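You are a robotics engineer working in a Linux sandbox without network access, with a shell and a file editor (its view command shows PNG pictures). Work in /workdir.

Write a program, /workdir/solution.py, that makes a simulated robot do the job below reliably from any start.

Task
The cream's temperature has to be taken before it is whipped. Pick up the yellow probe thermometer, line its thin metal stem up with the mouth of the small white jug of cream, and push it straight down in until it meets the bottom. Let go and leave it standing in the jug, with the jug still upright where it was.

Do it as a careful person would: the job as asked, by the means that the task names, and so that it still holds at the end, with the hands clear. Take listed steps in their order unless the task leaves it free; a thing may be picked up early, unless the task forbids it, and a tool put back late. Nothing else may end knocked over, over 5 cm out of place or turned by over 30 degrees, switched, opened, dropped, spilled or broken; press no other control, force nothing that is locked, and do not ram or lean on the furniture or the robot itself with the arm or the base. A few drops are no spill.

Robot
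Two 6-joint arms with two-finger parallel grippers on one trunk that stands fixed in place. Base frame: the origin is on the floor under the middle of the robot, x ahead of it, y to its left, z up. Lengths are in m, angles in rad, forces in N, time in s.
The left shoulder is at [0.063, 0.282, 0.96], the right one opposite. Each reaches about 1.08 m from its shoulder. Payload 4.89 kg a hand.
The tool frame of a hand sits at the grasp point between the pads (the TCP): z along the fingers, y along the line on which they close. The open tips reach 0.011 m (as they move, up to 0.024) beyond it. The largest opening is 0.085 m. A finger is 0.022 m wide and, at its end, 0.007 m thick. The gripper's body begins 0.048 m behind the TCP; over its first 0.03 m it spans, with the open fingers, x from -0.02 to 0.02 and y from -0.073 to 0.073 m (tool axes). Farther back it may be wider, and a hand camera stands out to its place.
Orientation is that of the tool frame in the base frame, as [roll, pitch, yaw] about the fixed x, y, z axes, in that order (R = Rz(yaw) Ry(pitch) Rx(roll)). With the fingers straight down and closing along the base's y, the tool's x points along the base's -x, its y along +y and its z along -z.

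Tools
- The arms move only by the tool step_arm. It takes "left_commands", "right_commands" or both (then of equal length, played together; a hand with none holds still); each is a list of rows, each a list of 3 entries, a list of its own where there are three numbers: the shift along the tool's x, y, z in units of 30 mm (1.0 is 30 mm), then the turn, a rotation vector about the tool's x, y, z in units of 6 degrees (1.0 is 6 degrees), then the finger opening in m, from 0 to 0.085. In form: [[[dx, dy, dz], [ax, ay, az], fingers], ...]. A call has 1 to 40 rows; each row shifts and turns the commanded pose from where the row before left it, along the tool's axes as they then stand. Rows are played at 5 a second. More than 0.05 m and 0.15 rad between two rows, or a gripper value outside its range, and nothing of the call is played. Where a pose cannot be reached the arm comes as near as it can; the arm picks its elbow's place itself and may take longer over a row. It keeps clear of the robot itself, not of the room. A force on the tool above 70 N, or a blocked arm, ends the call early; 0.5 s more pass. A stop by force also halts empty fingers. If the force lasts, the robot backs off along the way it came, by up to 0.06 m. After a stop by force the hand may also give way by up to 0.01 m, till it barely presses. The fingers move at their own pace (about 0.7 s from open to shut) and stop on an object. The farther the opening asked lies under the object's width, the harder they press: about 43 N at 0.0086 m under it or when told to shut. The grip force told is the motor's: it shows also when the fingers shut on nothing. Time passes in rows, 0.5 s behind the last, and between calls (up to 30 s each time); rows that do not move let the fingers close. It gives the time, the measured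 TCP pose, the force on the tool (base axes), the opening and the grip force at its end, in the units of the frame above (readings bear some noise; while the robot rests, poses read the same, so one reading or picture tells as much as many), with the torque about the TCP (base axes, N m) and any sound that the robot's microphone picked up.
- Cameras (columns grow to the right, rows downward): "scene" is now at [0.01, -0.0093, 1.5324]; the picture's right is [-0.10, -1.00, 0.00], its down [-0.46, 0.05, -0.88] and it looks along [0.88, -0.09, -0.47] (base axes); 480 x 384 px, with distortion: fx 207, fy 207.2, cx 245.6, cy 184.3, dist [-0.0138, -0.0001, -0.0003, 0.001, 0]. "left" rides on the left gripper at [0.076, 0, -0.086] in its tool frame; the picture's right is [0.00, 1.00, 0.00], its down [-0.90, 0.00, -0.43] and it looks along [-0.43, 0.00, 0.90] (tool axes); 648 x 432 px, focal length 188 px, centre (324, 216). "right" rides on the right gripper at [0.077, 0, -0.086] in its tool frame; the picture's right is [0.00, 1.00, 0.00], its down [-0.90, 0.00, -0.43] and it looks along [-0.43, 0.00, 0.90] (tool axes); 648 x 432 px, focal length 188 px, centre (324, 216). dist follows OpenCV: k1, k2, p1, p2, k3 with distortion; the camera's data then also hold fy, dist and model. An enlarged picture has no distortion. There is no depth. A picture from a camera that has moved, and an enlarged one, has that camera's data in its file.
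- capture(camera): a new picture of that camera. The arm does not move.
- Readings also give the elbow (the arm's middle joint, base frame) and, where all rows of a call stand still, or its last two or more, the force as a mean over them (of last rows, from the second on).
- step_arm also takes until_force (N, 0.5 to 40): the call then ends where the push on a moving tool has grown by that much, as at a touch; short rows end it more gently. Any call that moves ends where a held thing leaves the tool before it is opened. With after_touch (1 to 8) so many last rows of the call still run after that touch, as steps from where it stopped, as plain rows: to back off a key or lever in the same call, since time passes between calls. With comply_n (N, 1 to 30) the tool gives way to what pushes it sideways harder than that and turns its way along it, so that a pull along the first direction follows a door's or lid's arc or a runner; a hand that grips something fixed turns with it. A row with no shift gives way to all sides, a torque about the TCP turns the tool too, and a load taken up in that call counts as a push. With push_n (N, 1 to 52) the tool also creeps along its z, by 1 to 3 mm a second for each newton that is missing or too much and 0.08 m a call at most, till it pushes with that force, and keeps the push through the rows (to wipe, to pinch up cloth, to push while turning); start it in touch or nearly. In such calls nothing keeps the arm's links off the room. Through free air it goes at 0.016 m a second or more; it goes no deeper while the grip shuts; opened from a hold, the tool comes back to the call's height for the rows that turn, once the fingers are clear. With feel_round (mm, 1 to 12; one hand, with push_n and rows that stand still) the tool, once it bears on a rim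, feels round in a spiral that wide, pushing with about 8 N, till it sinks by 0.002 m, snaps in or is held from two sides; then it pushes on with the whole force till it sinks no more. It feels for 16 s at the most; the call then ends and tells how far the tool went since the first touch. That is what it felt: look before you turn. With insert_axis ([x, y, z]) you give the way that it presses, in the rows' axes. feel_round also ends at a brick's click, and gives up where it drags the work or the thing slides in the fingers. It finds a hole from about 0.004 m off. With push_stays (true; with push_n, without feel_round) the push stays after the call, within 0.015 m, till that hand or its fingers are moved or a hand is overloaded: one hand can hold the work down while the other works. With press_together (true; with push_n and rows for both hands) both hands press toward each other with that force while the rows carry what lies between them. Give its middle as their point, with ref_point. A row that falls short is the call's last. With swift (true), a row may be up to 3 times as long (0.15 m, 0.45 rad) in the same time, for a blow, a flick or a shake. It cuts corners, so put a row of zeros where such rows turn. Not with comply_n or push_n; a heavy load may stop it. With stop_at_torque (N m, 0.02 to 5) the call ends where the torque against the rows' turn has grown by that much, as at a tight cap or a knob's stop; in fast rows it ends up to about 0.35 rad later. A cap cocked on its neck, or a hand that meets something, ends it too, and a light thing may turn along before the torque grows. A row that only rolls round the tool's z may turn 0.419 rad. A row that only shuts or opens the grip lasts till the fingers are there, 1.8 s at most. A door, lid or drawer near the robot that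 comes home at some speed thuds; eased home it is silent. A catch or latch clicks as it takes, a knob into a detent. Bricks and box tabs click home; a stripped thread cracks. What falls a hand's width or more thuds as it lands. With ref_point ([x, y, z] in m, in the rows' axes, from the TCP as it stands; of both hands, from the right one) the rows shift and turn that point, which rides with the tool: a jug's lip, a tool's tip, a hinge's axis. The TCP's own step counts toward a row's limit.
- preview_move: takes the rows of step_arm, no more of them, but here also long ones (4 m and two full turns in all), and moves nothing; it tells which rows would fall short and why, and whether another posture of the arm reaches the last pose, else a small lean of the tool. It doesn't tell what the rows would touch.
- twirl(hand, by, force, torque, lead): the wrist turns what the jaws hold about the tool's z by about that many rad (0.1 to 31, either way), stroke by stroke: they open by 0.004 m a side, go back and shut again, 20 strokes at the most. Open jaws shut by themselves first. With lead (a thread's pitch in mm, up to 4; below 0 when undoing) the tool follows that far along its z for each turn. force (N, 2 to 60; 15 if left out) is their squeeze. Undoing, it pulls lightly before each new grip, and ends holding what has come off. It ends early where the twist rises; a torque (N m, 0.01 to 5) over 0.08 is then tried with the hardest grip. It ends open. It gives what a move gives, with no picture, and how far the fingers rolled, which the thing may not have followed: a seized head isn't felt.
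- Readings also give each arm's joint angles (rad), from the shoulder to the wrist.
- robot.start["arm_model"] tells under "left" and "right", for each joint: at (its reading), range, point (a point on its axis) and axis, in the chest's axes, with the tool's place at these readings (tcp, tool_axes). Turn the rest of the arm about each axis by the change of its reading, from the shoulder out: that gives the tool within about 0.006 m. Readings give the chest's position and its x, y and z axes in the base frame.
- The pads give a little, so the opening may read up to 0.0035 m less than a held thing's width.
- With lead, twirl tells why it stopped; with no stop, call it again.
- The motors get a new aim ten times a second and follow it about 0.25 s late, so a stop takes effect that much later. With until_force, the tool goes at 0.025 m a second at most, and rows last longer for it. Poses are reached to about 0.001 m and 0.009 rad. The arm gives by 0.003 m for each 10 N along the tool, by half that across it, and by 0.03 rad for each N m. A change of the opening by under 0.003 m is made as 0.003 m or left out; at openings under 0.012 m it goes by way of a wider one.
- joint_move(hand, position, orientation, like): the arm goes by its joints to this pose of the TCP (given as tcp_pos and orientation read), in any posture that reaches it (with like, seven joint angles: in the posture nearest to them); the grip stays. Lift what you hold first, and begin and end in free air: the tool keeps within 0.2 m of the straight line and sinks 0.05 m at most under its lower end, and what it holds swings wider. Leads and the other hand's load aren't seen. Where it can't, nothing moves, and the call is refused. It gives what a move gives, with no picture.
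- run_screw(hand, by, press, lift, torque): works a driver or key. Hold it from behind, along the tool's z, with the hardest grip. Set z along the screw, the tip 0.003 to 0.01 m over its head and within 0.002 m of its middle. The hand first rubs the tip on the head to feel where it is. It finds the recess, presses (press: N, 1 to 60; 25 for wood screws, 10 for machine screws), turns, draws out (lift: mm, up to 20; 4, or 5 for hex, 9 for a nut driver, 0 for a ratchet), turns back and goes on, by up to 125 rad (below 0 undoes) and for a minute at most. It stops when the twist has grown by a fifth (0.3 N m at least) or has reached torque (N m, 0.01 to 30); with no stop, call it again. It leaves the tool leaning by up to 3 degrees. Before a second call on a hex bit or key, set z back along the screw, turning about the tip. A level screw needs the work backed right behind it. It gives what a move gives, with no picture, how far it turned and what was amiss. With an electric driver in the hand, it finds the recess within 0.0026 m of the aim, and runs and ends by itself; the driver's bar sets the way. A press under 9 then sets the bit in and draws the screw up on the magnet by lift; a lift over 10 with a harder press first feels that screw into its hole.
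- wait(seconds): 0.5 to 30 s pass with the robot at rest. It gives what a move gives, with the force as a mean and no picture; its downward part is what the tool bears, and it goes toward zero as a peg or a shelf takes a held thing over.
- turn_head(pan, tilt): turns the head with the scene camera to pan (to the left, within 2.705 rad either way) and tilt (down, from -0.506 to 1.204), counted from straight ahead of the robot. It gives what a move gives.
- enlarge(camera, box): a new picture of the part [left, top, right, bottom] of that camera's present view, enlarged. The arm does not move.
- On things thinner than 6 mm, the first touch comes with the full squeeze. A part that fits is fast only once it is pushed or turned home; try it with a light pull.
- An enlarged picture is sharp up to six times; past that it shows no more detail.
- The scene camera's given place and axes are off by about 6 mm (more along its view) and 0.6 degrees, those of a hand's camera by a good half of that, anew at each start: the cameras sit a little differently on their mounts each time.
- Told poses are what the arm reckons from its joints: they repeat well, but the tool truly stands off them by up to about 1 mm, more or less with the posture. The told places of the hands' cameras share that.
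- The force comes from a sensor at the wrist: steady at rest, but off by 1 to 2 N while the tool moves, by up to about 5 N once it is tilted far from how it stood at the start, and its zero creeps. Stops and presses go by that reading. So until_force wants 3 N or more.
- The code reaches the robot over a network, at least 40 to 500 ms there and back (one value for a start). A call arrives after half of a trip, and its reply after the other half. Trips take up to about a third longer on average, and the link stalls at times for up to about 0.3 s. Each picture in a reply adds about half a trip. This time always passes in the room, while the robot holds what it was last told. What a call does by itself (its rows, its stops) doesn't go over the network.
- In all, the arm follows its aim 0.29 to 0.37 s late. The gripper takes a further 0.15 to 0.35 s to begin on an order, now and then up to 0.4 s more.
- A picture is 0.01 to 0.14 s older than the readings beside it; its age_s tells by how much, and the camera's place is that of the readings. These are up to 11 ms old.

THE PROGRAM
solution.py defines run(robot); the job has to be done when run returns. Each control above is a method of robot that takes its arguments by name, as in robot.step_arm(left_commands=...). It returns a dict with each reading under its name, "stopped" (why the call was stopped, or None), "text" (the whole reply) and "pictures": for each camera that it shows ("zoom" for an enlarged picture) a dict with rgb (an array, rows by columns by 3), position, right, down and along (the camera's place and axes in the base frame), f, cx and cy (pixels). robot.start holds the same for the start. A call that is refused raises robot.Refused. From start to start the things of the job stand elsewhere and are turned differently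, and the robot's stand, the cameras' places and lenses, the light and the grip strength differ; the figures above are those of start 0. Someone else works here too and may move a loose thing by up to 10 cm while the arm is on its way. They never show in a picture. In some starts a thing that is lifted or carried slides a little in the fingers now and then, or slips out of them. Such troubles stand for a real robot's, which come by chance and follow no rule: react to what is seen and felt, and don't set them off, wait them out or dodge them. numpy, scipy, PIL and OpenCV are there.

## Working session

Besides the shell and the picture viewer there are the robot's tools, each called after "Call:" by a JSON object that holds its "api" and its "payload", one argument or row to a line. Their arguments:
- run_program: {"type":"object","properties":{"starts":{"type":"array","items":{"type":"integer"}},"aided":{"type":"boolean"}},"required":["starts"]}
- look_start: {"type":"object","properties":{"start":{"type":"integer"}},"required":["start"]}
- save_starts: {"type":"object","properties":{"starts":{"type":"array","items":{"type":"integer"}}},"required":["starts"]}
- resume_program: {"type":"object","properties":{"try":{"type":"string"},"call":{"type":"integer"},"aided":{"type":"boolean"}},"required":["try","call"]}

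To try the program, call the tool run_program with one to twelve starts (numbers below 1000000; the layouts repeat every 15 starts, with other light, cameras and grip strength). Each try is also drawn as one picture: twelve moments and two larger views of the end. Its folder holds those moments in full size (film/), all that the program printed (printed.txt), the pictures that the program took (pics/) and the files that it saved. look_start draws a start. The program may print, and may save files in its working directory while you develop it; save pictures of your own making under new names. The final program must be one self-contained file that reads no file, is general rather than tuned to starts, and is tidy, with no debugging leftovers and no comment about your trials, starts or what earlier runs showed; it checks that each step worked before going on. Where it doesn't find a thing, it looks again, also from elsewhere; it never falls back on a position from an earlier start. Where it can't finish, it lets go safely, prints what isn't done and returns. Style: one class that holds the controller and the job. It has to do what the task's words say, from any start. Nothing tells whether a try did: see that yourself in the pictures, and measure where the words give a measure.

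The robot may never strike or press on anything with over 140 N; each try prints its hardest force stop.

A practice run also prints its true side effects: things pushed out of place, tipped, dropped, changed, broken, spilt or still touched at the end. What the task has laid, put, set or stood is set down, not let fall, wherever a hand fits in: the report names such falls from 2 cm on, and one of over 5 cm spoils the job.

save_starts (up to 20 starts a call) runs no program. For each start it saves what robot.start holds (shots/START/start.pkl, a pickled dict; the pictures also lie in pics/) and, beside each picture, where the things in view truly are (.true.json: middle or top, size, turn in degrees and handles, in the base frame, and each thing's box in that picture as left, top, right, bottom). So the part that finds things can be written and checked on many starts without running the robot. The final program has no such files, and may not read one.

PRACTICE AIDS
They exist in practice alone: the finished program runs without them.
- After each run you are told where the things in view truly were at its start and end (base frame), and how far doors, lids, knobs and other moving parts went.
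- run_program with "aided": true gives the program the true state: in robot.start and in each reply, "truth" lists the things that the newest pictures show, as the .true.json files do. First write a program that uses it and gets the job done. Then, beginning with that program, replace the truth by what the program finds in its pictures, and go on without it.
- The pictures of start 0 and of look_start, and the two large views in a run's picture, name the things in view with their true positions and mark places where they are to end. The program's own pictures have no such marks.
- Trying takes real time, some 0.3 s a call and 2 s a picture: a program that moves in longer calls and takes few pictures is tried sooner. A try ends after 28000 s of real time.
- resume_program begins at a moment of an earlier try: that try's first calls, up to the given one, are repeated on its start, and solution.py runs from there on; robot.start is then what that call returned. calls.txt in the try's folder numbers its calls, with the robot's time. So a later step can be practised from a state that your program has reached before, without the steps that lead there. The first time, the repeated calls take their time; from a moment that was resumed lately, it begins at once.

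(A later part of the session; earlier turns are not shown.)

```bash
cd /workdir; ls -R runs; head -c 5000 runs/002_start0/printed.txt; cat runs/002_start0/calls.txt
```

```text
runs:
002_start0

runs/002_start0:
calls.txt
film
film.png
pics
printed.txt
solution.py

runs/002_start0/film:
00_0s.png
01_0s.png
02_0s.png
03_6s.png
04_6s.png
05_6s.png
06_6s.png
07_6s.png
08_6s.png
09_9s.png
10_9s.png
11_9s.png

runs/002_start0/pics:
000_left.json
000_left.png
000_right.json
000_right.png
000_scene.json
000_scene.png
001_zoom.json
001_zoom.png
002_zoom.json
002_zoom.png
004_right.json
004_right.png
005_zoom.json
005_zoom.png
008_left.json
008_left.png
009_zoom.json
009_zoom.png
[{'name': 'probe thermometer', 'centre': [0.811, -0.224, 0.882], 'size': [0.26, 0.024, 0.024], 'yaw': -122.0, 'tilt': 0, 'foot_top_z': [0.87, 0.894]}, {'name': 'cream jug', 'top': [0.7, 0.273, 0.874], 'size': [0.054, 0.054], 'yaw': -122.0}, {'name': 'cream whipper whisk', 'centre': [0.801, -0.478, 1.192], 'moves': 'turns', 'axis': [0.77, -0.28, 0.57], 'pivot': [0.869, -0.503, 1.243], 'now': 0.0, 'shut_open': [0.0, 360.0]}, {'name': 'jug of cream', 'centre': [0.712, 0.292, 0.925], 'size': [0.136, 0.09, 0.11], 'yaw': -122.0, 'tilt': 0, 'foot_top_z': [0.87, 0.98], 'handles': [[0.744, 0.343, 0.93]]}, {'name': 'whipper bowl', 'centre': [0.843, -0.493, 0.969], 'size': [0.23, 0.23, 0.135], 'yaw': -90.0, 'tilt': 0, 'foot_top_z': [0.902, 1.037]}]
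5.99 times; it has an f, cx and cy of its own {'position': array([ 0.01  , -0.0094,  1.5324]), 'right': array([-0.0972, -0.9953,  0.    ]), 'down': array([-0.4642,  0.0453, -0.8846]), 'along': array([ 0.8804, -0.0859, -0.4664]), 'f': 1239.4, 'cx': 81.4, 'cy': -40.0, 'age_s': 0.043, 'rgb': (384, 480, 3)}
5.91 times; it has an f, cx and cy of its own {'position': array([ 0.01  , -0.0093,  1.5324]), 'right': array([-0.0971, -0.9953,  0.    ]), 'down': array([-0.4642,  0.0453, -0.8846]), 'along': array([ 0.8804, -0.0859, -0.4664]), 'f': 1223.5, 'cx': 737.8, 'cy': -133.8, 'age_s': 0.037, 'rgb': (384, 480, 3)}
time: 2.8
left_tcp_pos: [0.4767, 0.2962, 1.1896]
left_orientation: [-3.14, 0.0, -3.142]
left_contact_force: [-0.6, 0.2, -0.3]
left_wrist_torque: [-0.04, -0.08, -0.01]
left_opening: 0.0851
left_grip_force: 0.1
left_joint angles: [-0.024, -0.176, 0.0, 1.611, 1.435, 1.569, -0.024]
left_elbow: [-0.015, 0.411, 1.378]
right_tcp_pos: [0.8179, -0.1638, 1.0122]
right_orientation: [-3.14, -0.002, 3.14]
right_contact_force: [0.3, -0.5, -0.7]
right_wrist_torque: [0.09, 0.04, -0.01]
right_opening: 0.0851
right_grip_force: 0.0
right_joint angles: [0.157, 0.775, 0.0, 0.82, 1.593, 1.571, 0.159]
right_elbow: [0.353, -0.3658, 1.2638]
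right joints allow a turn about the tool's z of: [2.793, -3.142]
chest position: [-0.0, 0.0001, 0.9599]
chest axes: [[1.0, 0.0001, 0.0], [-0.0001, 1.0, -0.0001], [0.0, 0.0001, 1.0]]
head pan, tilt: [-0.098, 0.485] dict_keys([]) dict_keys(['stopped', 'text', 'time', 'left_tcp_pos', 'left_orientation', 'left_contact_force', 'left_wrist_torque', 'left_opening', 'left_grip_force', 'left_joint angles', 'left_elbow', 'right_tcp_pos', 'right_orientation', 'right_contact_force', 'right_wrist_torque', 'right_opening', 'right_grip_force', 'right_joint angles', 'right_elbow', "right joints allow a turn about the tool's z of", 'chest position', 'chest axes', 'head pan, tilt', 'truth', 'pictures'])
taken
time: 5.9
left_tcp_pos: [0.7399, 0.2731, 1.0733]
left_orientation: [-3.14, -0.002, -3.142]
left_contact_force: [0.0, -0.3, 0.4]
left_wrist_torque: [0.02, 0.01, 0.01]
left_opening: 0.0851
left_grip_force: 0.0
left_joint angles: [0.019, 0.468, 0.0, 1.162, 1.628, 1.569, 0.019]
left_elbow: [0.2519, 0.4091, 1.3391]
right_tcp_pos: [0.8185, -0.1645, 1.0117]
right_orientation: [-3.142, 0.0, 3.14]
right_contact_force: [0.3, -0.3, -0.7]
right_wrist_torque: [0.06, 0.06, -0.01]
right_opening: 0.0851
right_grip_force: 0.0
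right_joint angles: [0.157, 0.775, 0.0, 0.82, 1.595, 1.571, 0.159]
right_elbow: [0.3531, -0.3671, 1.264]
left joints allow a turn about the tool's z of: [2.967, -2.967]
chest position: [-0.0, -0.0, 0.9599]
chest axes: [[1.0, -0.0001, 0.0001], [0.0001, 1.0, 0.0001], [-0.0001, -0.0001, 1.0]]
head pan, tilt: [-0.098, 0.485]
left hand would fall short: row 1 (row 1: joint 3 at its end (1 is at the shoulder); short by 0.445 m and 0.0 rad; no clear posture reaches the last pose from here)
time: 7.5
left_tcp_pos: [0.7397, 0.2733, 1.0734]
left_orientation: [-3.14, 0.0, -3.142]
left_contact_force: [-0.3, -0.5, 0.3]
left_wrist_torque: [0.05, -0.04, 0.0]
left_opening: 0.0851
left_grip_force: 0.1
left_joint angles: [0.017, 0.466, 0.0, 1.166, 1.632, 1.569, 0.019]
left_elbow: [0.251, 0.41, 1.3399]
right_tcp_pos: [0.8186, -0.1644, 1.0116]
right_orientation: [-3.142, 0.0, 3.14]
right_contact_force: [0.4, -0.7, -0.8]
right_wrist_torque: [0.12, 0.06, -0.01]
right_opening: 0.0851
right_grip_force: 0.1
right_joint angles: [0.157, 0.775, 0.0, 0.82, 1.595, 1.571, 0.159]
right_elbow: [0.3531, -0.3671, 1.264]
chest position: [-0.0, -0.0, 0.9599]
chest axes: [[1.0, 0.0, 0.0], [0.0, 1.0, 0.0], [0.0, 0.0, 1.0]]
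head pan, tilt: [0.002, 0.548]
time: 8.6
left_tcp_pos: [0.7397, 0.2733, 1.0734]
left_orientation: [-3.14, 0.0, -3.142]
left_contact_force: [-0.2, -0.5, 0.4]
left_mean force: [-0.24, -0.4, 0.25]
left_wrist_torque: [0.07, -0.02, 0.0]
left_opening: 0.0851
left_grip_force: 0.0
left_joint angles: [0.017, 0.466, 0.0, 1.166, 1.632, 1.569, 0.019]
left_elbow: [0.251, 0.41, 1.3399]
right_tcp_pos: [0.8186, -0.1644, 1.0116]
right_orientation: [-3.142, 0.0, 3.14]
right_contact_force: [0.4, -0.4, -0.5]
right_mean force: [0.39, -0.49, -0.59]
right_wrist_torque: [0.06, 0.07, -0.02]
right_opening: 0.0851
r1 0.1 s enlarge
2 0.2 s enlarge
3 2.8 s step_arm
4 2.9 s capture
5 3.1 s enlarge
6 5.9 s step_arm
7 6.0 s capture
8 6.2 s enlarge
9 6.3 s preview_move
10 7.5 s turn_head
11 8.6 s wait
```

View /workdir/runs/002_start0/film.png

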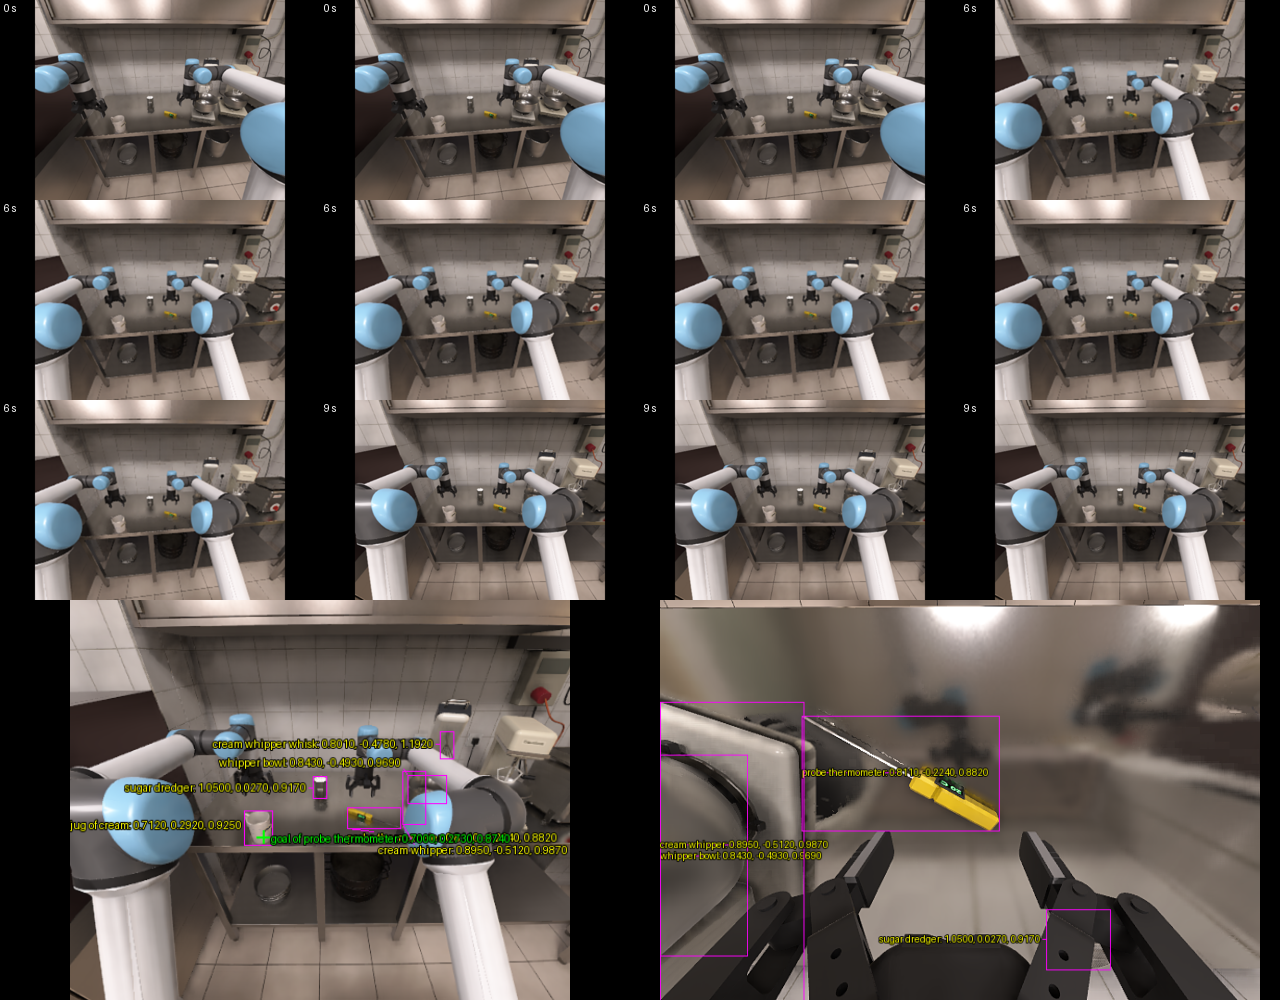

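```bash
cd /workdir; cat > mont.py <<'E'
import sys,cv2,numpy as np
def mont(files,out,cols=2,W=648,H=432):
    ims=[]
    for f in files:
        im=cv2.imread(f) if isinstance(f,str) else f
        s=min(W/im.shape[1],H/im.shape[0]);im=cv2.resize(im,None,fx=s,fy=s,interpolation=cv2.INTER_AREA if s<1 else cv2.INTER_CUBIC)
        c=np.zeros((H,W,3),np.uint8);c[:im.shape[0],:im.shape[1]]=im[:H,:W]
        if isinstance(f,str): cv2.putText(c,'/'.join(f.split('/')[-3:]).replace('/pics',''),(4,14),0,0.45,(0,255,0),1)
        ims.append(c)
    while len(ims)%cols: ims.append(np.zeros_like(ims[0]))
    cv2.imwrite(out,np.vstack([np.hstack(ims[i:i+cols]) for i in range(0,len(ims),cols)]))
if __name__=='__main__':
    cols=int(sys.argv[2]);W=min(648,1600//cols)
    mont(sys.argv[3:],sys.argv[1],cols,W,W*2//3)
E
P=runs/002_start0/pics; python3 mont.py m.png 2 $P/001_zoom.png $P/002_zoom.png $P/004_right.png $P/005_zoom.png $P/008_left.png $P/009_zoom.png
```

```text
(no output)
```

View /workdir/m.png

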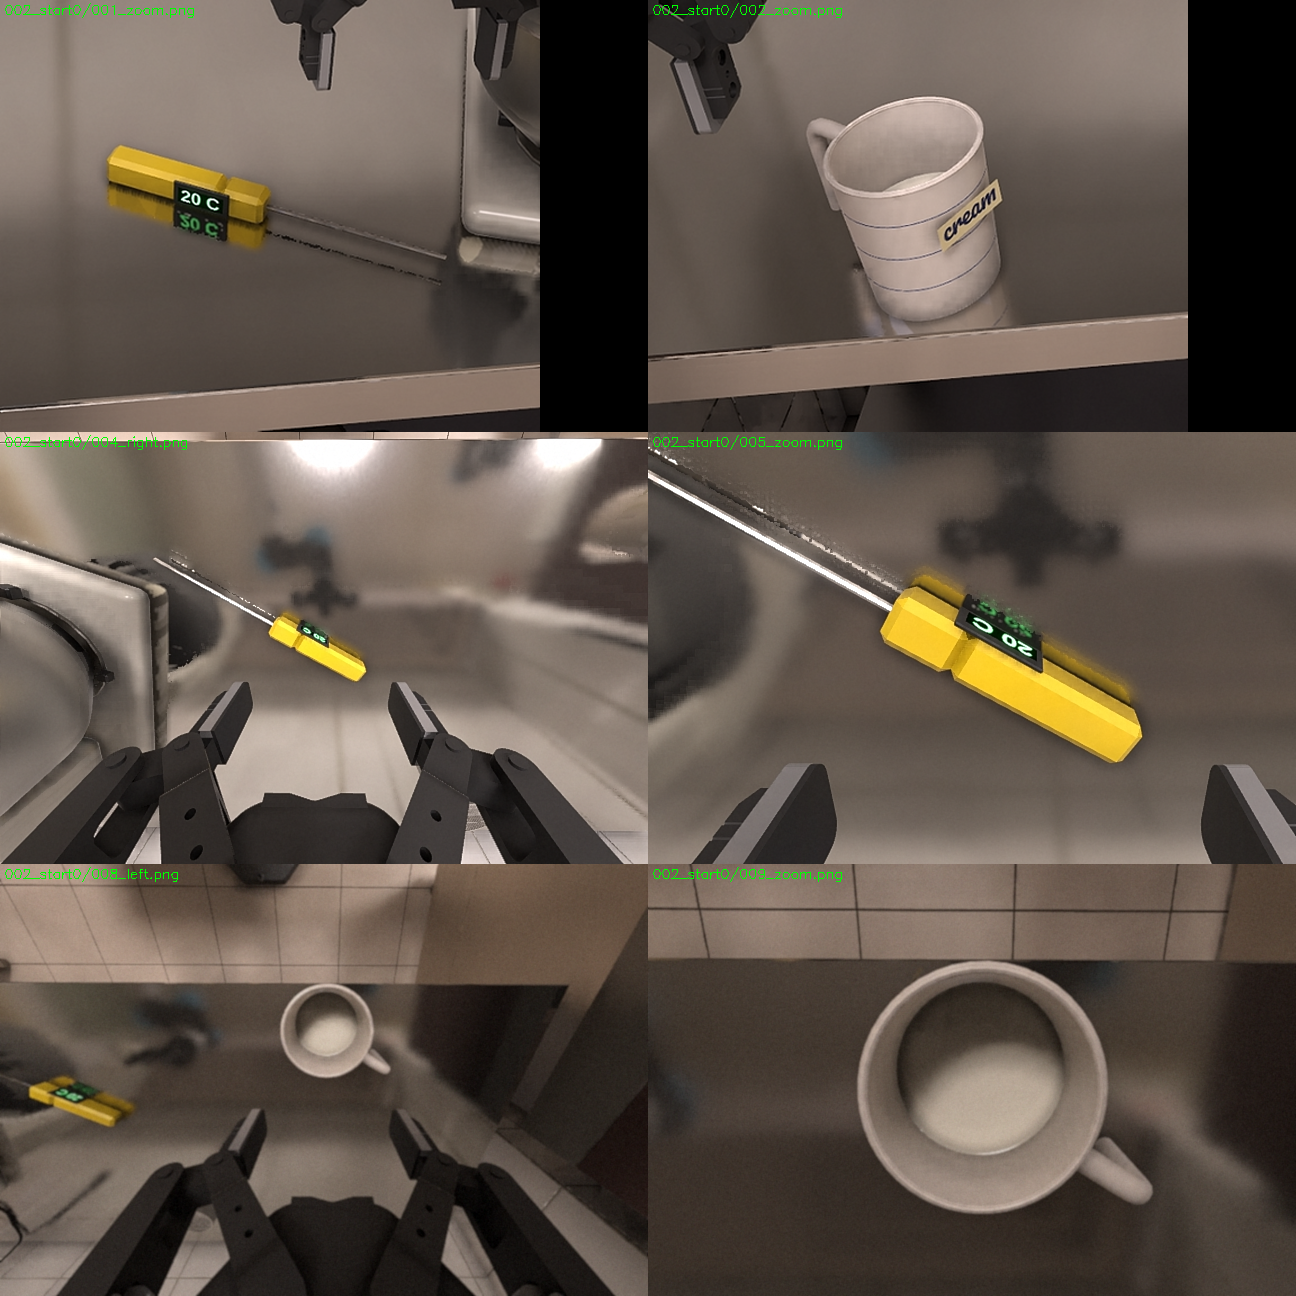

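```bash
cd /workdir; cat > meas.py <<'E'
import json,numpy as np,cv2
def cam(f):
    c=json.load(open(f+'.json'));c={k:(np.array(v) if isinstance(v,list) else v) for k,v in c.items()};c['rgb']=cv2.imread(f+'.png')[:,:,::-1];return c
def ray(c,u,v): return c['along']+c['right']*(u-c['cx'])/c['f']+c['down']*(v-c['cy'])/c['f']
def at(c,u,v,z):
    d=ray(c,u,v);return c['position']+d*(z-c['position'][2])/d[2]
def proj(c,p):
    d=np.array(p)-c['position'];z=d@c['along']
    return np.stack([c['cx']+c['f']*(d@c['right'])/z,c['cy']+c['f']*(d@c['down'])/z],-1)
def ortho(c,o,ex,ey,xs,ys):
    X,Y=np.meshgrid(xs,ys);P=o+X[...,None]*ex+Y[...,None]*ey
    uv=proj(c,P).astype(np.float32)
    return cv2.remap(np.ascontiguousarray(c['rgb']),uv[...,0],uv[...,1],cv2.INTER_CUBIC)
if __name__=='__main__':
    P='runs/002_start0/pics/'
    yaw=np.radians(-122);d=np.array([np.cos(yaw),np.sin(yaw),0]);n=np.cross([0,0,1],d)
    out=[]
    xs=np.arange(-.15,.15,.00025);ys=np.arange(-.03,.03,.00025)
    for f,z in(('005_zoom',.894),('004_right',.882),('001_zoom',.882)):
        im=ortho(cam(P+f),np.array([.811,-.224,z]),d,n,xs,ys).copy()
        for k in range(0,1200,40): cv2.line(im,(k,0),(k,14 if k%200 else 30),(0,255,0),1)
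        for k in range(0,240,40): cv2.line(im,(0,k),(14,k),(0,255,0),1)
        out.append(im)
    xs=np.arange(-.15,.15,.00025);ys=np.arange(-.06,.06,.00025)
    im=ortho(cam(P+'009_zoom'),np.array([.7,.273,.98]),d,n,xs,ys).copy()
    cv2.circle(im,(600,240),180,(0,255,0),1);out.append(im)
    cv2.imwrite('m.png',np.vstack(out)[:,:,::-1])
E
python3 meas.py
```

```text
(no output)
```

View /workdir/m.png

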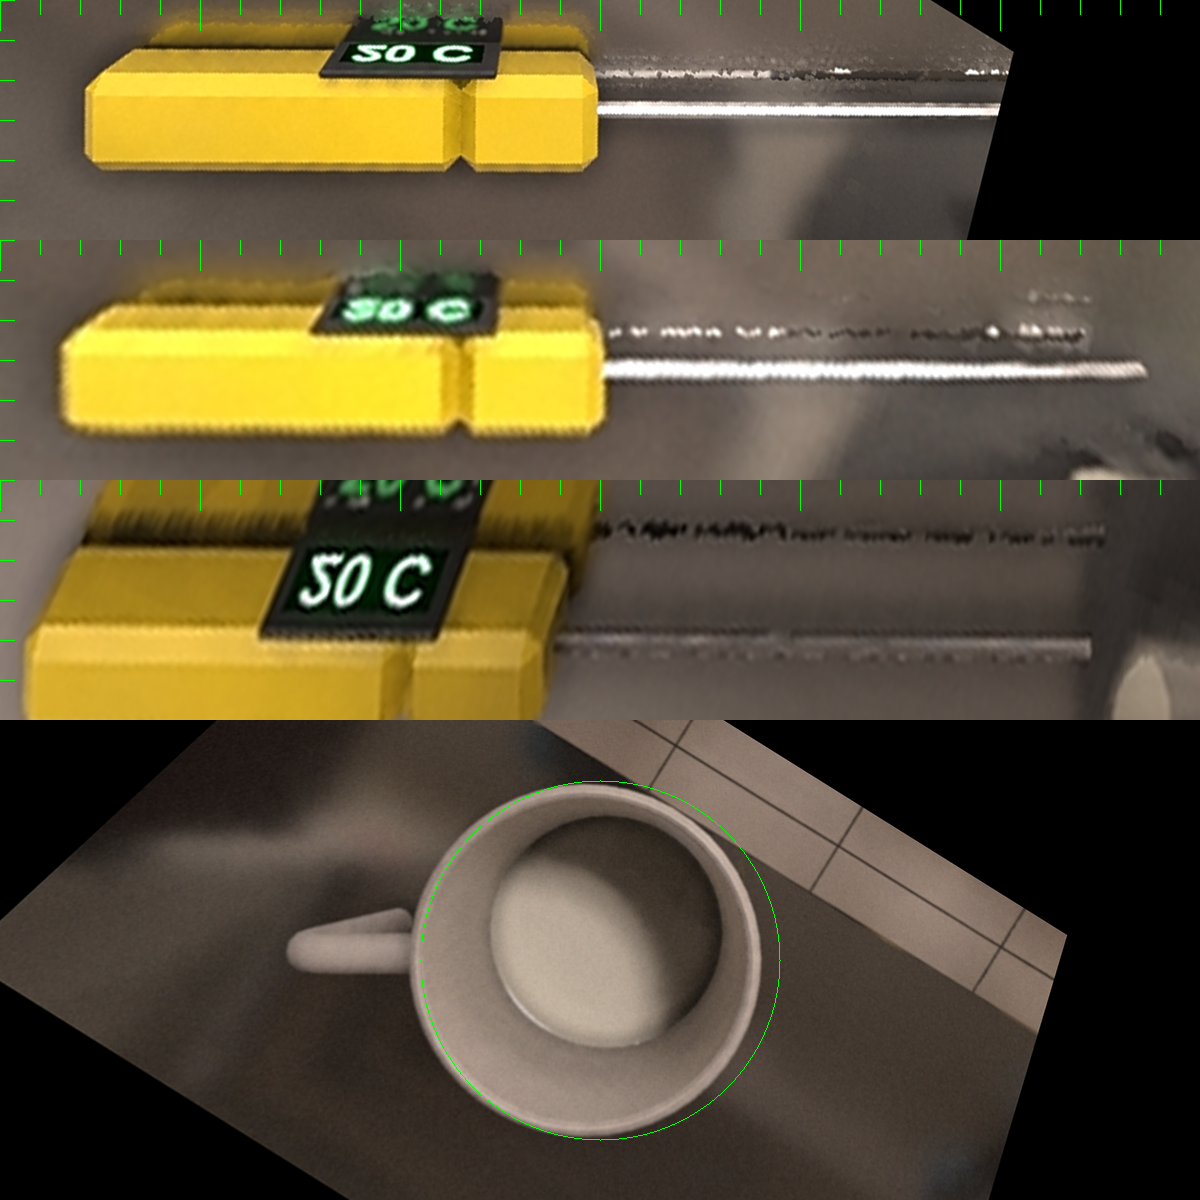

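```bash
cd /workdir; cat > kin.py <<'E'
import numpy as np
from scipy.spatial.transform import Rotation as Rot
UP=np.array([0,0,1.])
def unit(v): return v/np.linalg.norm(v)
def wrap(a): return (a+np.pi)%(2*np.pi)-np.pi
class Arm:
    def __init__(s,hand):
        s.s=-1 if hand=='left' else 1; s.base=np.array([.06,-s.s*.42,.96])
    def chain(s,q):
        h=s.s*q[0];e=np.array([np.cos(h),np.sin(h),0]);n=np.cross(UP,e)
        lean=lambda a:np.sin(a)*e+np.cos(a)*UP
        el=s.base+.425*lean(q[1]);w1=el+.392*lean(q[1]+q[2]);u=lean(q[1]+q[2]-q[3]+np.pi/2)
        w2=w1+s.s*.134*n+.1*u
        z=s.s*np.cos(q[4])*n+np.sin(q[4])*np.cross(n,u)
        x=-u*np.cos(q[5])-np.cross(z,u)*np.sin(s.s*q[5])
        return w2+.242*z,np.column_stack([x,np.cross(z,x),z])
    def ik(s,p,R):
        z=R[:,2];w=p-.242*z-s.base
        h=np.arctan2(w[1],w[0])-np.arcsin(s.s*.134/np.hypot(w[0],w[1]))
        e=np.array([np.cos(h),np.sin(h),0]);n=np.cross(UP,e);u=unit(np.cross(z,n))
        a,b=(w-.1*u)@e,(w-.1*u)[2]
        c=(a*a+b*b-.425**2-.392**2)/(2*.425*.392)
        if abs(c)>1: return None
        q3=np.arccos(c);q2=np.arctan2(a,b)-np.arctan2(.392*np.sin(q3),.425+.392*c)
        q4=q2+q3-(np.arctan2(u@e,u[2])-np.pi/2)
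        return np.array([s.s*h,q2,q3,q4,np.arccos(s.s*z@n),s.s*np.arctan2(-R[:,0]@np.cross(z,u),-R[:,0]@u)])
def pose(r,h): return np.array(r[h+'_tcp_pos']), Rot.from_euler('xyz',r[h+'_orientation']).as_matrix()
def joints(r,h): return np.delete(r[h+'_joint angles'],2)
def rows(poses,g):
    out=[]
    for (p0,R0),(p1,R1) in zip(poses,poses[1:]):
        out.append([(R0.T@(p1-p0)/0.03).tolist(),(Rot.from_matrix(R0.T@R1).as_rotvec()/np.radians(6)).tolist(),g])
    return out
def line(p0,R0,p1,R1,step=.03):
    rv=Rot.from_matrix(R0.T@R1).as_rotvec()
    n=int(max(1,np.ceil(np.linalg.norm(p1-p0)/step),np.ceil(np.linalg.norm(rv)/0.1)))
    return [(p0+(p1-p0)*t,R0@Rot.from_rotvec(rv*t).as_matrix()) for t in np.linspace(0,1,n+1)]
def proj(c,p):
    d=np.array(p)-c['position'];z=d@c['along']
    return c['cx']+c['f']*(d@c['right'])/z,c['cy']+c['f']*(d@c['down'])/z
E
python3 -c "
from kin import *
import pickle
for i in range(0,15,4):
  s=pickle.load(open(f'shots/{i}/start.pkl','rb'))
  for h in ('left','right'):
    a=Arm(h);p,R=pose(s,h);print(np.round(a.ik(p,R)-joints(s,h),3),np.round(a.chain(joints(s,h))[0]-p,4),np.abs(a.chain(joints(s,h))[1]-R).max().round(4))
"
cat kin.py > solution.py; cat >> solution.py <<'E'
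def run(robot):
    st={'r':robot.start}
    def show(tag,h):
        r=st['r'];print(tag,r['time'],r['stopped'],*[r[h+'_'+k] for k in('tcp_pos','orientation','contact_force','opening','grip_force','joint angles')],[l for l in r['text'].split('\n') if 'sound' in l or 'heard' in l])
    def play(h,ps,g,**k):
        rs=rows(ps,g)
        for i in range(0,len(rs),40): st['r']=robot.step_arm(**{h+'_commands':rs[i:i+40]},**k)
    def lin(h,p,R,g,step=.03,**k): play(h,line(*pose(st['r'],h),p,R,step),g,**k);show('lin',h)
    def jnt(h,p,R,g):
        a=Arm(h);q0=a.ik(*pose(st['r'],h));q1=a.ik(p,R);print('goal q',q1)
        n=int(np.ceil(max(np.abs(q1-q0).max()/.08,np.linalg.norm(p-pose(st['r'],h)[0])/.025)))
        play(h,[a.chain(q0+(q1-q0)*t) for t in np.linspace(0,1,n+1)],g);show('jnt',h)
    def truth(cam):
        r=robot.capture(camera=cam);T={t['name']:t for t in r['truth']}
        print(cam,T.get('probe thermometer'),T.get('jug of cream'));return r['pictures'][cam]
    def zoom(p,w=40):
        u,v=proj(robot.start['pictures']['scene'],p)
        r=robot.enlarge(camera='scene',box=[int(u-w),int(v-w*.8),int(u+w),int(v+w*.8)])
        print('zoom',[t for t in r['truth'] if t['name'] in('probe thermometer','jug of cream')])
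    T={t['name']:t for t in robot.start['truth']}
    th=np.array(T['probe thermometer']['centre']);jug=np.array(T['cream jug']['top'])
    yaw=np.radians(T['probe thermometer']['yaw']);d=np.array([np.cos(yaw),np.sin(yaw),0])
    h='right';t=np.radians(20)
    z=-UP*np.cos(t)+d*np.sin(t);x=d*np.cos(t)+UP*np.sin(t);R=np.column_stack([x,np.cross(z,x),z])
    g=th-d*.07-z*.014
    p,Rl=pose(st['r'],'left');lin('left',np.array([.4,.55,1.25]),Rl,.085)
    jnt(h,g-z*.1,R,.055);truth(h)
    lin(h,g-z*.02,R,.055);truth(h)
    lin(h,g+z*.015,R,.055,step=.003,until_force=4)
    lin(h,g,R,.055,step=.005)
    lin(h,g,R,0.);truth(h)
    lin(h,g+UP*.15,R,0.,step=.02);truth(h)
    tip=R.T@(th+d*.13-g)
    a=np.arctan2(jug[1]+.42,jug[0]-.06)-.1;e=np.array([np.cos(a),np.sin(a),0])
    z=e*np.cos(t)-UP*np.sin(t);x=-UP*np.cos(t)-e*np.sin(t);R=np.column_stack([x,np.cross(z,x),z])
    top=jug+UP*.14-R@tip
    jnt(h,top-e*.05,R,0.);truth(h)
    lin(h,top,R,0.);truth(h);zoom(jug+UP*.15,60)
    lin(h,top-UP*.06,R,0.,step=.01,until_force=4);truth(h)
    lin(h,top-UP*.125,R,0.,step=.01,until_force=4);truth(h)
    lin(h,top-UP*.15,R,0.,step=.002,until_force=4);truth(h);zoom(jug+UP*.12,50)
    p,R=pose(st['r'],h)
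    lin(h,p,R,.03);truth(h)
    lin(h,p,R,.085);truth(h);zoom(jug+UP*.12,50)
    lin(h,p-z*.12,R,.085,step=.008);truth(h);zoom(jug+UP*.12,50)
    st['r']=robot.wait(seconds=5);show('end',h);truth(h);zoom(jug+UP*.12,50)
E
```

```text
[-0.001 -0.001  0.001 -0.     0.    -0.002] [ 0.0003 -0.0006  0.    ] 0.0004
[-0.    -0.002 -0.     0.    -0.001 -0.001] [ 0.0001 -0.     -0.001 ] 0.002
[-0.    -0.    -0.002 -0.     0.     0.001] [-0.0004 -0.0002 -0.0012] 0.002
[-0.     0.001 -0.001  0.    -0.     0.   ] [-0.0005 -0.     -0.0004] 0.0008
[ 0.     0.    -0.     0.001  0.     0.001] [-0.0003 -0.0002 -0.    ] 0.001
[-0.     0.001  0.     0.001 -0.001  0.   ] [-0.0003 -0.0002  0.0003] 0.0006
[ 0.    -0.002  0.     0.001  0.    -0.   ] [ 0.0001  0.0001 -0.0009] 0.0024
[-0.001  0.001  0.001 -0.     0.    -0.002] [0.     0.0006 0.0008] 0.002
```

Call:
{"api": "run_program", "payload": {
  "starts": [0],
  "aided": true
}}

```text
start 0: the program crashed; ended at 3 s after 1 calls; force stops 0; side effects: none; picture: runs/003_start0/film.png
truly, at the start (base frame, m): probe thermometer middle [0.811, -0.224, 0.882], turned -122.0 degrees; cream jug top [0.7, 0.273, 0.874], turned -122.0 degrees; cream whipper whisk middle [0.801, -0.478, 1.192], turned to 0.0 degrees (shut 0.0, open 360.0); jug of cream middle [0.712, 0.292, 0.925], turned -122.0 degrees; whipper bowl middle [0.843, -0.493, 0.969], turned -90.0 degrees
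truly, at the end (base frame, m): probe thermometer middle [0.811, -0.224, 0.882], turned -122.0 degrees; cream jug top [0.7, 0.273, 0.874], turned -122.0 degrees; cream whipper whisk middle [0.801, -0.478, 1.192], turned to 0.0 degrees (shut 0.0, open 360.0); whipper bowl middle [0.843, -0.493, 0.969], turned -90.0 degrees
truly, parts that move: cream whipper whisk turns from 0 (shut) to 360 (open) degrees: 0 at the start, 0 to 0 on the way, 0 at the end
lin 2.7 None [0.3992, 0.5505, 1.2502] [-3.138, 0.002, -3.142] [0.2, -0.3, 0.0] 0.0851 0.0 [-0.747, -0.318, 0.0, 1.553, 1.236, 1.567, -0.747] []
goal q None
Traceback (most recent call last):
  File "solution.py", line 67, in run
    jnt(h,g-z*.1,R,.055);truth(h)
    ~~~^^^^^^^^^^^^^^^^^
  File "solution.py", line 51, in jnt
    n=int(np.ceil(max(np.abs(q1-q0).max()/.08,np.linalg.norm(p-pose(st['r'],h)[0])/.025)))
                             ~~^~~
TypeError: unsupported operand type(s) for -: 'NoneType' and 'float'
```

```bash
cd /workdir; sed -i "s/h='right';t=np.radians(20)/h='right';t=np.radians(0)/; s/lin(h,g+UP\*.15,R,0.,step=.02)/lin(h,g+UP*.15+[-.1,.05,0],R,0.,step=.02)/" solution.py; python3 -c "
from kin import *
th=np.array([.811,-.224,.882]);yaw=np.radians(-122);d=np.array([np.cos(yaw),np.sin(yaw),0]);t=0
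z=-UP*np.cos(t)+d*np.sin(t);x=d*np.cos(t)+UP*np.sin(t);R=np.column_stack([x,np.cross(z,x),z])
g=th-d*.07-z*.014
print(Arm('right').ik(g-z*.1,R),Arm('right').ik(g,R))
jug=np.array([.7,.273,.874]);tip=R.T@(th+d*.13-g)
a=np.arctan2(jug[1]+.42,jug[0]-.06)-.1;e=np.array([np.cos(a),np.sin(a),0])
z=e*np.cos(t)-UP*np.sin(t);x=-UP*np.cos(t)-e*np.sin(t);R=np.column_stack([x,np.cross(z,x),z])
print(Arm('right').ik(jug+UP*.14-R@tip,R))
"
```

```text
[ 0.15088635  0.87261152  0.68594477  1.55855629  1.57079633 -0.86140461] [ 0.15088635  0.90652956  0.88023989  1.78676946  1.57079633 -0.86140461]
[0.66652357 0.81386457 1.11626008 3.50092098 1.51218272 0.        ]
```

Call:
{"api": "run_program", "payload": {
  "starts": [0],
  "aided": true
}}

```text
start 0: the program ran to its end; ended at 47 s after 34 calls; force stops 0; side effects: none; picture: runs/004_start0/film.png
truly, at the start (base frame, m): probe thermometer middle [0.811, -0.224, 0.882], turned -122.0 degrees; cream jug top [0.7, 0.273, 0.874], turned -122.0 degrees; cream whipper whisk middle [0.801, -0.478, 1.192], turned to 0.0 degrees (shut 0.0, open 360.0); jug of cream middle [0.712, 0.292, 0.925], turned -122.0 degrees; whipper bowl middle [0.843, -0.493, 0.969], turned -90.0 degrees
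truly, at the end (base frame, m): probe thermometer middle [0.701, 0.273, 1.004], turned -116.0 degrees; jug of cream middle [0.712, 0.292, 0.925], turned -122.0 degrees
truly, parts that move: cream whipper whisk turns from 0 (shut) to 360 (open) degrees: 0 at the start, 0 to 0 on the way, 0 at the end
w': -122.0, 'tilt': 0, 'foot_top_z': [0.87, 0.98], 'handles': [[0.744, 0.343, 0.93]]}
lin 36.7 None [0.6902, 0.2638, 1.0749] [-0.416, 1.571, 0.312] [2.3, 0.3, 0.0] 0.0851 0.1 [0.665, 0.981, 0.0, 1.192, 3.745, 1.508, 0.0] []
right {'name': 'probe thermometer', 'centre': [0.701, 0.273, 1.004], 'size': [0.26, 0.024, 0.024], 'yaw': -116.0, 'tilt': 90, 'foot_top_z': [0.874, 1.134]} {'name': 'jug of cream', 'centre': [0.712, 0.292, 0.925], 'size': [0.136, 0.09, 0.11], 'yaw': -122.0, 'tilt': 0, 'foot_top_z': [0.87, 0.98], 'handles': [[0.744, 0.343, 0.93]]}
zoom [{'name': 'probe thermometer', 'centre': [0.701, 0.273, 1.004], 'size': [0.26, 0.024, 0.024], 'yaw': -116.0, 'tilt': 90, 'foot_top_z': [0.874, 1.134]}, {'name': 'jug of cream', 'centre': [0.712, 0.292, 0.925], 'size': [0.136, 0.09, 0.11], 'yaw': -122.0, 'tilt': 0, 'foot_top_z': [0.87, 0.98], 'handles': [[0.744, 0.343, 0.93]]}]
lin 41.0 None [0.6001, 0.1837, 1.0743] [-0.372, 1.57, 0.356] [2.6, 0.3, -0.7] 0.0851 0.3 [0.651, 0.764, 0.0, 1.651, 3.988, 1.494, 0.0] []
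right {'name': 'probe thermometer', 'centre': [0.701, 0.273, 1.004], 'size': [0.26, 0.024, 0.024], 'yaw': -116.0, 'tilt': 90, 'foot_top_z': [0.874, 1.134]} {'name': 'jug of cream', 'centre': [0.712, 0.292, 0.925], 'size': [0.136, 0.09, 0.11], 'yaw': -122.0, 'tilt': 0, 'foot_top_z': [0.87, 0.98], 'handles': [[0.744, 0.343, 0.93]]}
zoom [{'name': 'probe thermometer', 'centre': [0.701, 0.273, 1.004], 'size': [0.26, 0.024, 0.024], 'yaw': -116.0, 'tilt': 90, 'foot_top_z': [0.874, 1.134]}, {'name': 'jug of cream', 'centre': [0.712, 0.292, 0.925], 'size': [0.136, 0.09, 0.11], 'yaw': -122.0, 'tilt': 0, 'foot_top_z': [0.87, 0.98], 'handles': [[0.744, 0.343, 0.93]]}]
end 46.9 None [0.6001, 0.1839, 1.0743] [-0.419, 1.571, 0.309] [2.7, -0.1, -1.1] 0.0851 0.2 [0.651, 0.764, 0.0, 1.651, 3.986, 1.494, 0.0] []
right {'name': 'probe thermometer', 'centre': [0.701, 0.273, 1.004], 'size': [0.26, 0.024, 0.024], 'yaw': -116.0, 'tilt': 90, 'foot_top_z': [0.874, 1.134]} {'name': 'jug of cream', 'centre': [0.712, 0.292, 0.925], 'size': [0.136, 0.09, 0.11], 'yaw': -122.0, 'tilt': 0, 'foot_top_z': [0.87, 0.98], 'handles': [[0.744, 0.343, 0.93]]}
zoom [{'name': 'probe thermometer', 'centre': [0.701, 0.273, 1.004], 'size': [0.26, 0.024, 0.024], 'yaw': -116.0, 'tilt': 90, 'foot_top_z': [0.874, 1.134]}, {'name': 'jug of cream', 'centre': [0.712, 0.292, 0.925], 'size': [0.136, 0.09, 0.11], 'yaw': -122.0, 'tilt': 0, 'foot_top_z': [0.87, 0.98], 'handles': [[0.744, 0.343, 0.93]]}]
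```

```bash
cd /workdir; sed -E "s/'size': \[[^]]*\], //g; s/'name': //g; s/, 'handles.*//" runs/004_start0/printed.txt | cut -c1-260; P=runs/004_start0/pics; ls $P/*.png | tr '\n' ' '; python3 mont.py m.png 3 $(ls $P/*.png | tail -n +4 | head -15)
```

```text
lin 2.7 None [0.3991, 0.5501, 1.2501] [-3.138, 0.002, -3.142] [0.2, -0.4, -0.1] 0.0851 0.0 [-0.747, -0.318, 0.0, 1.555, 1.236, 1.567, -0.747] []
goal q [ 0.15088635  0.87261152  0.68594477  1.55855629  1.57079633 -0.86140461]
jnt 5.9 None [0.8478, -0.1643, 0.9953] [3.138, -0.001, -2.129] [0.6, -0.8, -0.3] 0.0551 0.1 [0.152, 0.874, 0.0, 0.682, 1.553, 1.571, -0.862] []
right {'probe thermometer', 'centre': [0.811, -0.224, 0.882], 'yaw': -122.0, 'tilt': 0, 'foot_top_z': [0.87, 0.894]} None
lin 7.4 None [0.849, -0.1644, 0.9172] [-3.138, 0.002, -2.131] [0.2, -0.2, -0.1] 0.0551 0.0 [0.152, 0.894, 0.0, 0.848, 1.747, 1.573, -0.86] []
right {'probe thermometer', 'centre': [0.811, -0.224, 0.882], 'yaw': -122.0, 'tilt': 0, 'foot_top_z': [0.87, 0.894]} None
lin 10.6 stopped in row 12 (right hand): the force on the tool changed by as much as was asked; the commanded pose now lies on the row's line, as far along as the tool got [0.8472, -0.1653, 0.8903] [-3.14, 0.0, -2.131] [0.9, -0.5, 0.6] 0.0551 0.0 [0.15, 0.906,
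lin 11.8 None [0.8479, -0.1652, 0.8956] [3.138, -0.002, -2.124] [0.3, 0.0, -0.8] 0.0551 0.0 [0.15, 0.908, 0.0, 0.876, 1.782, 1.571, -0.867] []
lin 13.3 None [0.849, -0.1641, 0.8958] [-3.138, 0.0, -2.133] [0.4, -0.1, -0.6] 0.0241 43.1 [0.152, 0.908, 0.0, 0.878, 1.789, 1.574, -0.857] []
right {'probe thermometer', 'centre': [0.811, -0.224, 0.882], 'yaw': -122.0, 'tilt': 0, 'foot_top_z': [0.87, 0.894]} None
lin 16.2 None [0.748, -0.1156, 1.0464] [3.14, 0.0, -2.124] [0.2, -0.2, -1.3] 0.0241 43.1 [0.237, 0.627, 0.0, 0.986, 1.611, 1.571, -0.778] []
right {'probe thermometer', 'centre': [0.711, -0.176, 1.033], 'yaw': -122.0, 'tilt': 0, 'foot_top_z': [1.021, 1.045]} {'jug of cream', 'centre': [0.712, 0.292, 0.925], 'yaw': -122.0, 'tilt': 0, 'foot_top_z': [0.87, 0.98]
goal q [0.66184236 0.69755838 1.32669424 3.59504895 1.50750151 0.        ]
jnt 22.2 None [0.6524, 0.2307, 1.2145] [-0.328, 1.567, 0.394] [3.1, 0.6, -2.0] 0.0241 42.9 [0.663, 0.7, 0.0, 1.323, 3.597, 1.511, -0.002] []
right {'probe thermometer', 'centre': [0.663, 0.24, 1.143], 'yaw': 13.0, 'tilt': 90, 'foot_top_z': [1.013, 1.273]} {'jug of cream', 'centre': [0.712, 0.292, 0.925], 'yaw': -122.0, 'tilt': 0, 'foot_top_z': [0.87, 0.98]
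lin 23.5 None [0.6897, 0.2638, 1.2133] [-0.822, 1.569, -0.099] [1.6, 0.0, -1.7] 0.0241 42.9 [0.668, 0.815, 0.0, 1.115, 3.503, 1.517, -0.002] []
right {'probe thermometer', 'centre': [0.7, 0.273, 1.142], 'yaw': -1.0, 'tilt': 90, 'foot_top_z': [1.012, 1.272]} {'jug of cream', 'centre': [0.712, 0.292, 0.925], 'yaw': -122.0, 'tilt': 0, 'foot_top_z': [0.87, 0.98]
zoom [{'probe thermometer', 'centre': [0.7, 0.273, 1.142], 'yaw': 0.0, 'tilt': 90, 'foot_top_z': [1.012, 1.272]}, {'jug of cream', 'centre': [0.712, 0.292, 0.925], 'yaw': -122.0, 'tilt': 0, 'foot_top_z': [0.87, 0.98]
lin 26.9 None [0.6894, 0.2639, 1.1542] [2.213, 1.566, 2.936] [3.1, 0.1, -1.2] 0.0241 42.7 [0.668, 0.874, 0.0, 1.164, 3.608, 1.517, 0.005] []
right {'probe thermometer', 'centre': [0.699, 0.273, 1.083], 'yaw': 164.0, 'tilt': 90, 'foot_top_z': [0.953, 1.213]} {'jug of cream', 'centre': [0.712, 0.292, 0.925], 'yaw': -122.0, 'tilt': 0, 'foot_top_z': [0.87, 0.98]
lin 30.4 None [0.6897, 0.2637, 1.0888] [1.843, 1.571, 2.571] [2.4, 0.3, -0.2] 0.0241 42.9 [0.665, 0.96, 0.0, 1.19, 3.721, 1.508, 0.0] []
right {'probe thermometer', 'centre': [0.7, 0.273, 1.017], 'yaw': -12.0, 'tilt': 90, 'foot_top_z': [0.887, 1.147]} {'jug of cream', 'centre': [0.712, 0.292, 0.925], 'yaw': -122.0, 'tilt': 0, 'foot_top_z': [0.87, 0.98]
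lin 33.3 stopped in row 11 (right hand): the force on the tool changed by as much as was asked; the commanded pose now lies on the row's line, as far along as the tool got [0.6897, 0.2637, 1.0748] [-0.376, 1.569, 0.354] [3.0, 0.6, 0.3] 0.0241 42.7 [0.665, 0.98
right {'probe thermometer', 'centre': [0.7, 0.273, 1.004], 'yaw': 12.0, 'tilt': 90, 'foot_top_z': [0.874, 1.134]} {'jug of cream', 'centre': [0.712, 0.292, 0.925], 'yaw': -122.0, 'tilt': 0, 'foot_top_z': [0.87, 0.98]
zoom [{'probe thermometer', 'centre': [0.7, 0.273, 1.004], 'yaw': 10.0, 'tilt': 90, 'foot_top_z': [0.874, 1.134]}, {'jug of cream', 'centre': [0.712, 0.292, 0.925], 'yaw': -122.0, 'tilt': 0, 'foot_top_z': [0.87, 0.98]
lin 35.0 None [0.6902, 0.2638, 1.0748] [-0.421, 1.571, 0.307] [2.4, 0.4, -0.1] 0.03 0.1 [0.665, 0.981, 0.0, 1.192, 3.745, 1.508, 0.0] []
right {'probe thermometer', 'centre': [0.701, 0.273, 1.004], 'yaw': -175.0, 'tilt': 90, 'foot_top_z': [0.874, 1.134]} {'jug of cream', 'centre': [0.712, 0.292, 0.925], 'yaw': -122.0, 'tilt': 0, 'foot_top_z': [0.87, 0.98]
lin 36.7 None [0.6902, 0.2638, 1.0749] [-0.416, 1.571, 0.312] [2.3, 0.3, 0.0] 0.0851 0.1 [0.665, 0.981, 0.0, 1.192, 3.745, 1.508, 0.0] []
right {'probe thermometer', 'centre': [0.701, 0.273, 1.004], 'yaw': -116.0, 'tilt': 90, 'foot_top_z': [0.874, 1.134]} {'jug of cream', 'centre': [0.712, 0.292, 0.925], 'yaw': -122.0, 'tilt': 0, 'foot_top_z': [0.87, 0.98]
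zoom [{'probe thermometer', 'centre': [0.701, 0.273, 1.004], 'yaw': -116.0, 'tilt': 90, 'foot_top_z': [0.874, 1.134]}, {'jug of cream', 'centre': [0.712, 0.292, 0.925], 'yaw': -122.0, 'tilt': 0, 'foot_top_z': [0.87, 0.98]
lin 41.0 None [0.6001, 0.1837, 1.0743] [-0.372, 1.57, 0.356] [2.6, 0.3, -0.7] 0.0851 0.3 [0.651, 0.764, 0.0, 1.651, 3.988, 1.494, 0.0] []
right {'probe thermometer', 'centre': [0.701, 0.273, 1.004], 'yaw': -116.0, 'tilt': 90, 'foot_top_z': [0.874, 1.134]} {'jug of cream', 'centre': [0.712, 0.292, 0.925], 'yaw': -122.0, 'tilt': 0, 'foot_top_z': [0.87, 0.98]
zoom [{'probe thermometer', 'centre': [0.701, 0.273, 1.004], 'yaw': -116.0, 'tilt': 90, 'foot_top_z': [0.874, 1.134]}, {'jug of cream', 'centre': [0.712, 0.292, 0.925], 'yaw': -122.0, 'tilt': 0, 'foot_top_z': [0.87, 0.98]
end 46.9 None [0.6001, 0.1839, 1.0743] [-0.419, 1.571, 0.309] [2.7, -0.1, -1.1] 0.0851 0.2 [0.651, 0.764, 0.0, 1.651, 3.986, 1.494, 0.0] []
right {'probe thermometer', 'centre': [0.701, 0.273, 1.004], 'yaw': -116.0, 'tilt': 90, 'foot_top_z': [0.874, 1.134]} {'jug of cream', 'centre': [0.712, 0.292, 0.925], 'yaw': -122.0, 'tilt': 0, 'foot_top_z': [0.87, 0.98]
zoom [{'probe thermometer', 'centre': [0.701, 0.273, 1.004], 'yaw': -116.0, 'tilt': 90, 'foot_top_z': [0.874, 1.134]}, {'jug of cream', 'centre': [0.712, 0.292, 0.925], 'yaw': -122.0, 'tilt': 0, 'foot_top_z': [0.87, 0.98]
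runs/004_start0/pics/000_left.png runs/004_start0/pics/000_right.png runs/004_start0/pics/000_scene.png runs/004_start0/pics/004_right.png runs/004_start0/pics/006_right.png runs/004_start0/pics/011_right.png runs/004_start0/pics/013_right.png runs/004_start0/pics/016_right.png runs/004_start0/pics/018_right.png runs/004_start0/pics/019_zoom.png runs/004_start0/pics/021_right.png runs/004_start0/pics/024_right.png runs/004_start0/pics/026_right.png runs/004_start0/pics/027_zoom.png runs/004_start0/pics/029_right.png runs/004_start0/pics/032_right.png runs/004_start0/pics/033_zoom.png runs/004_start0/pics/035_right.png runs/004_start0/pics/036_zoom.png runs/004_start0/pics/039_right.png runs/004_start0/pics/040_zoom.png 
```

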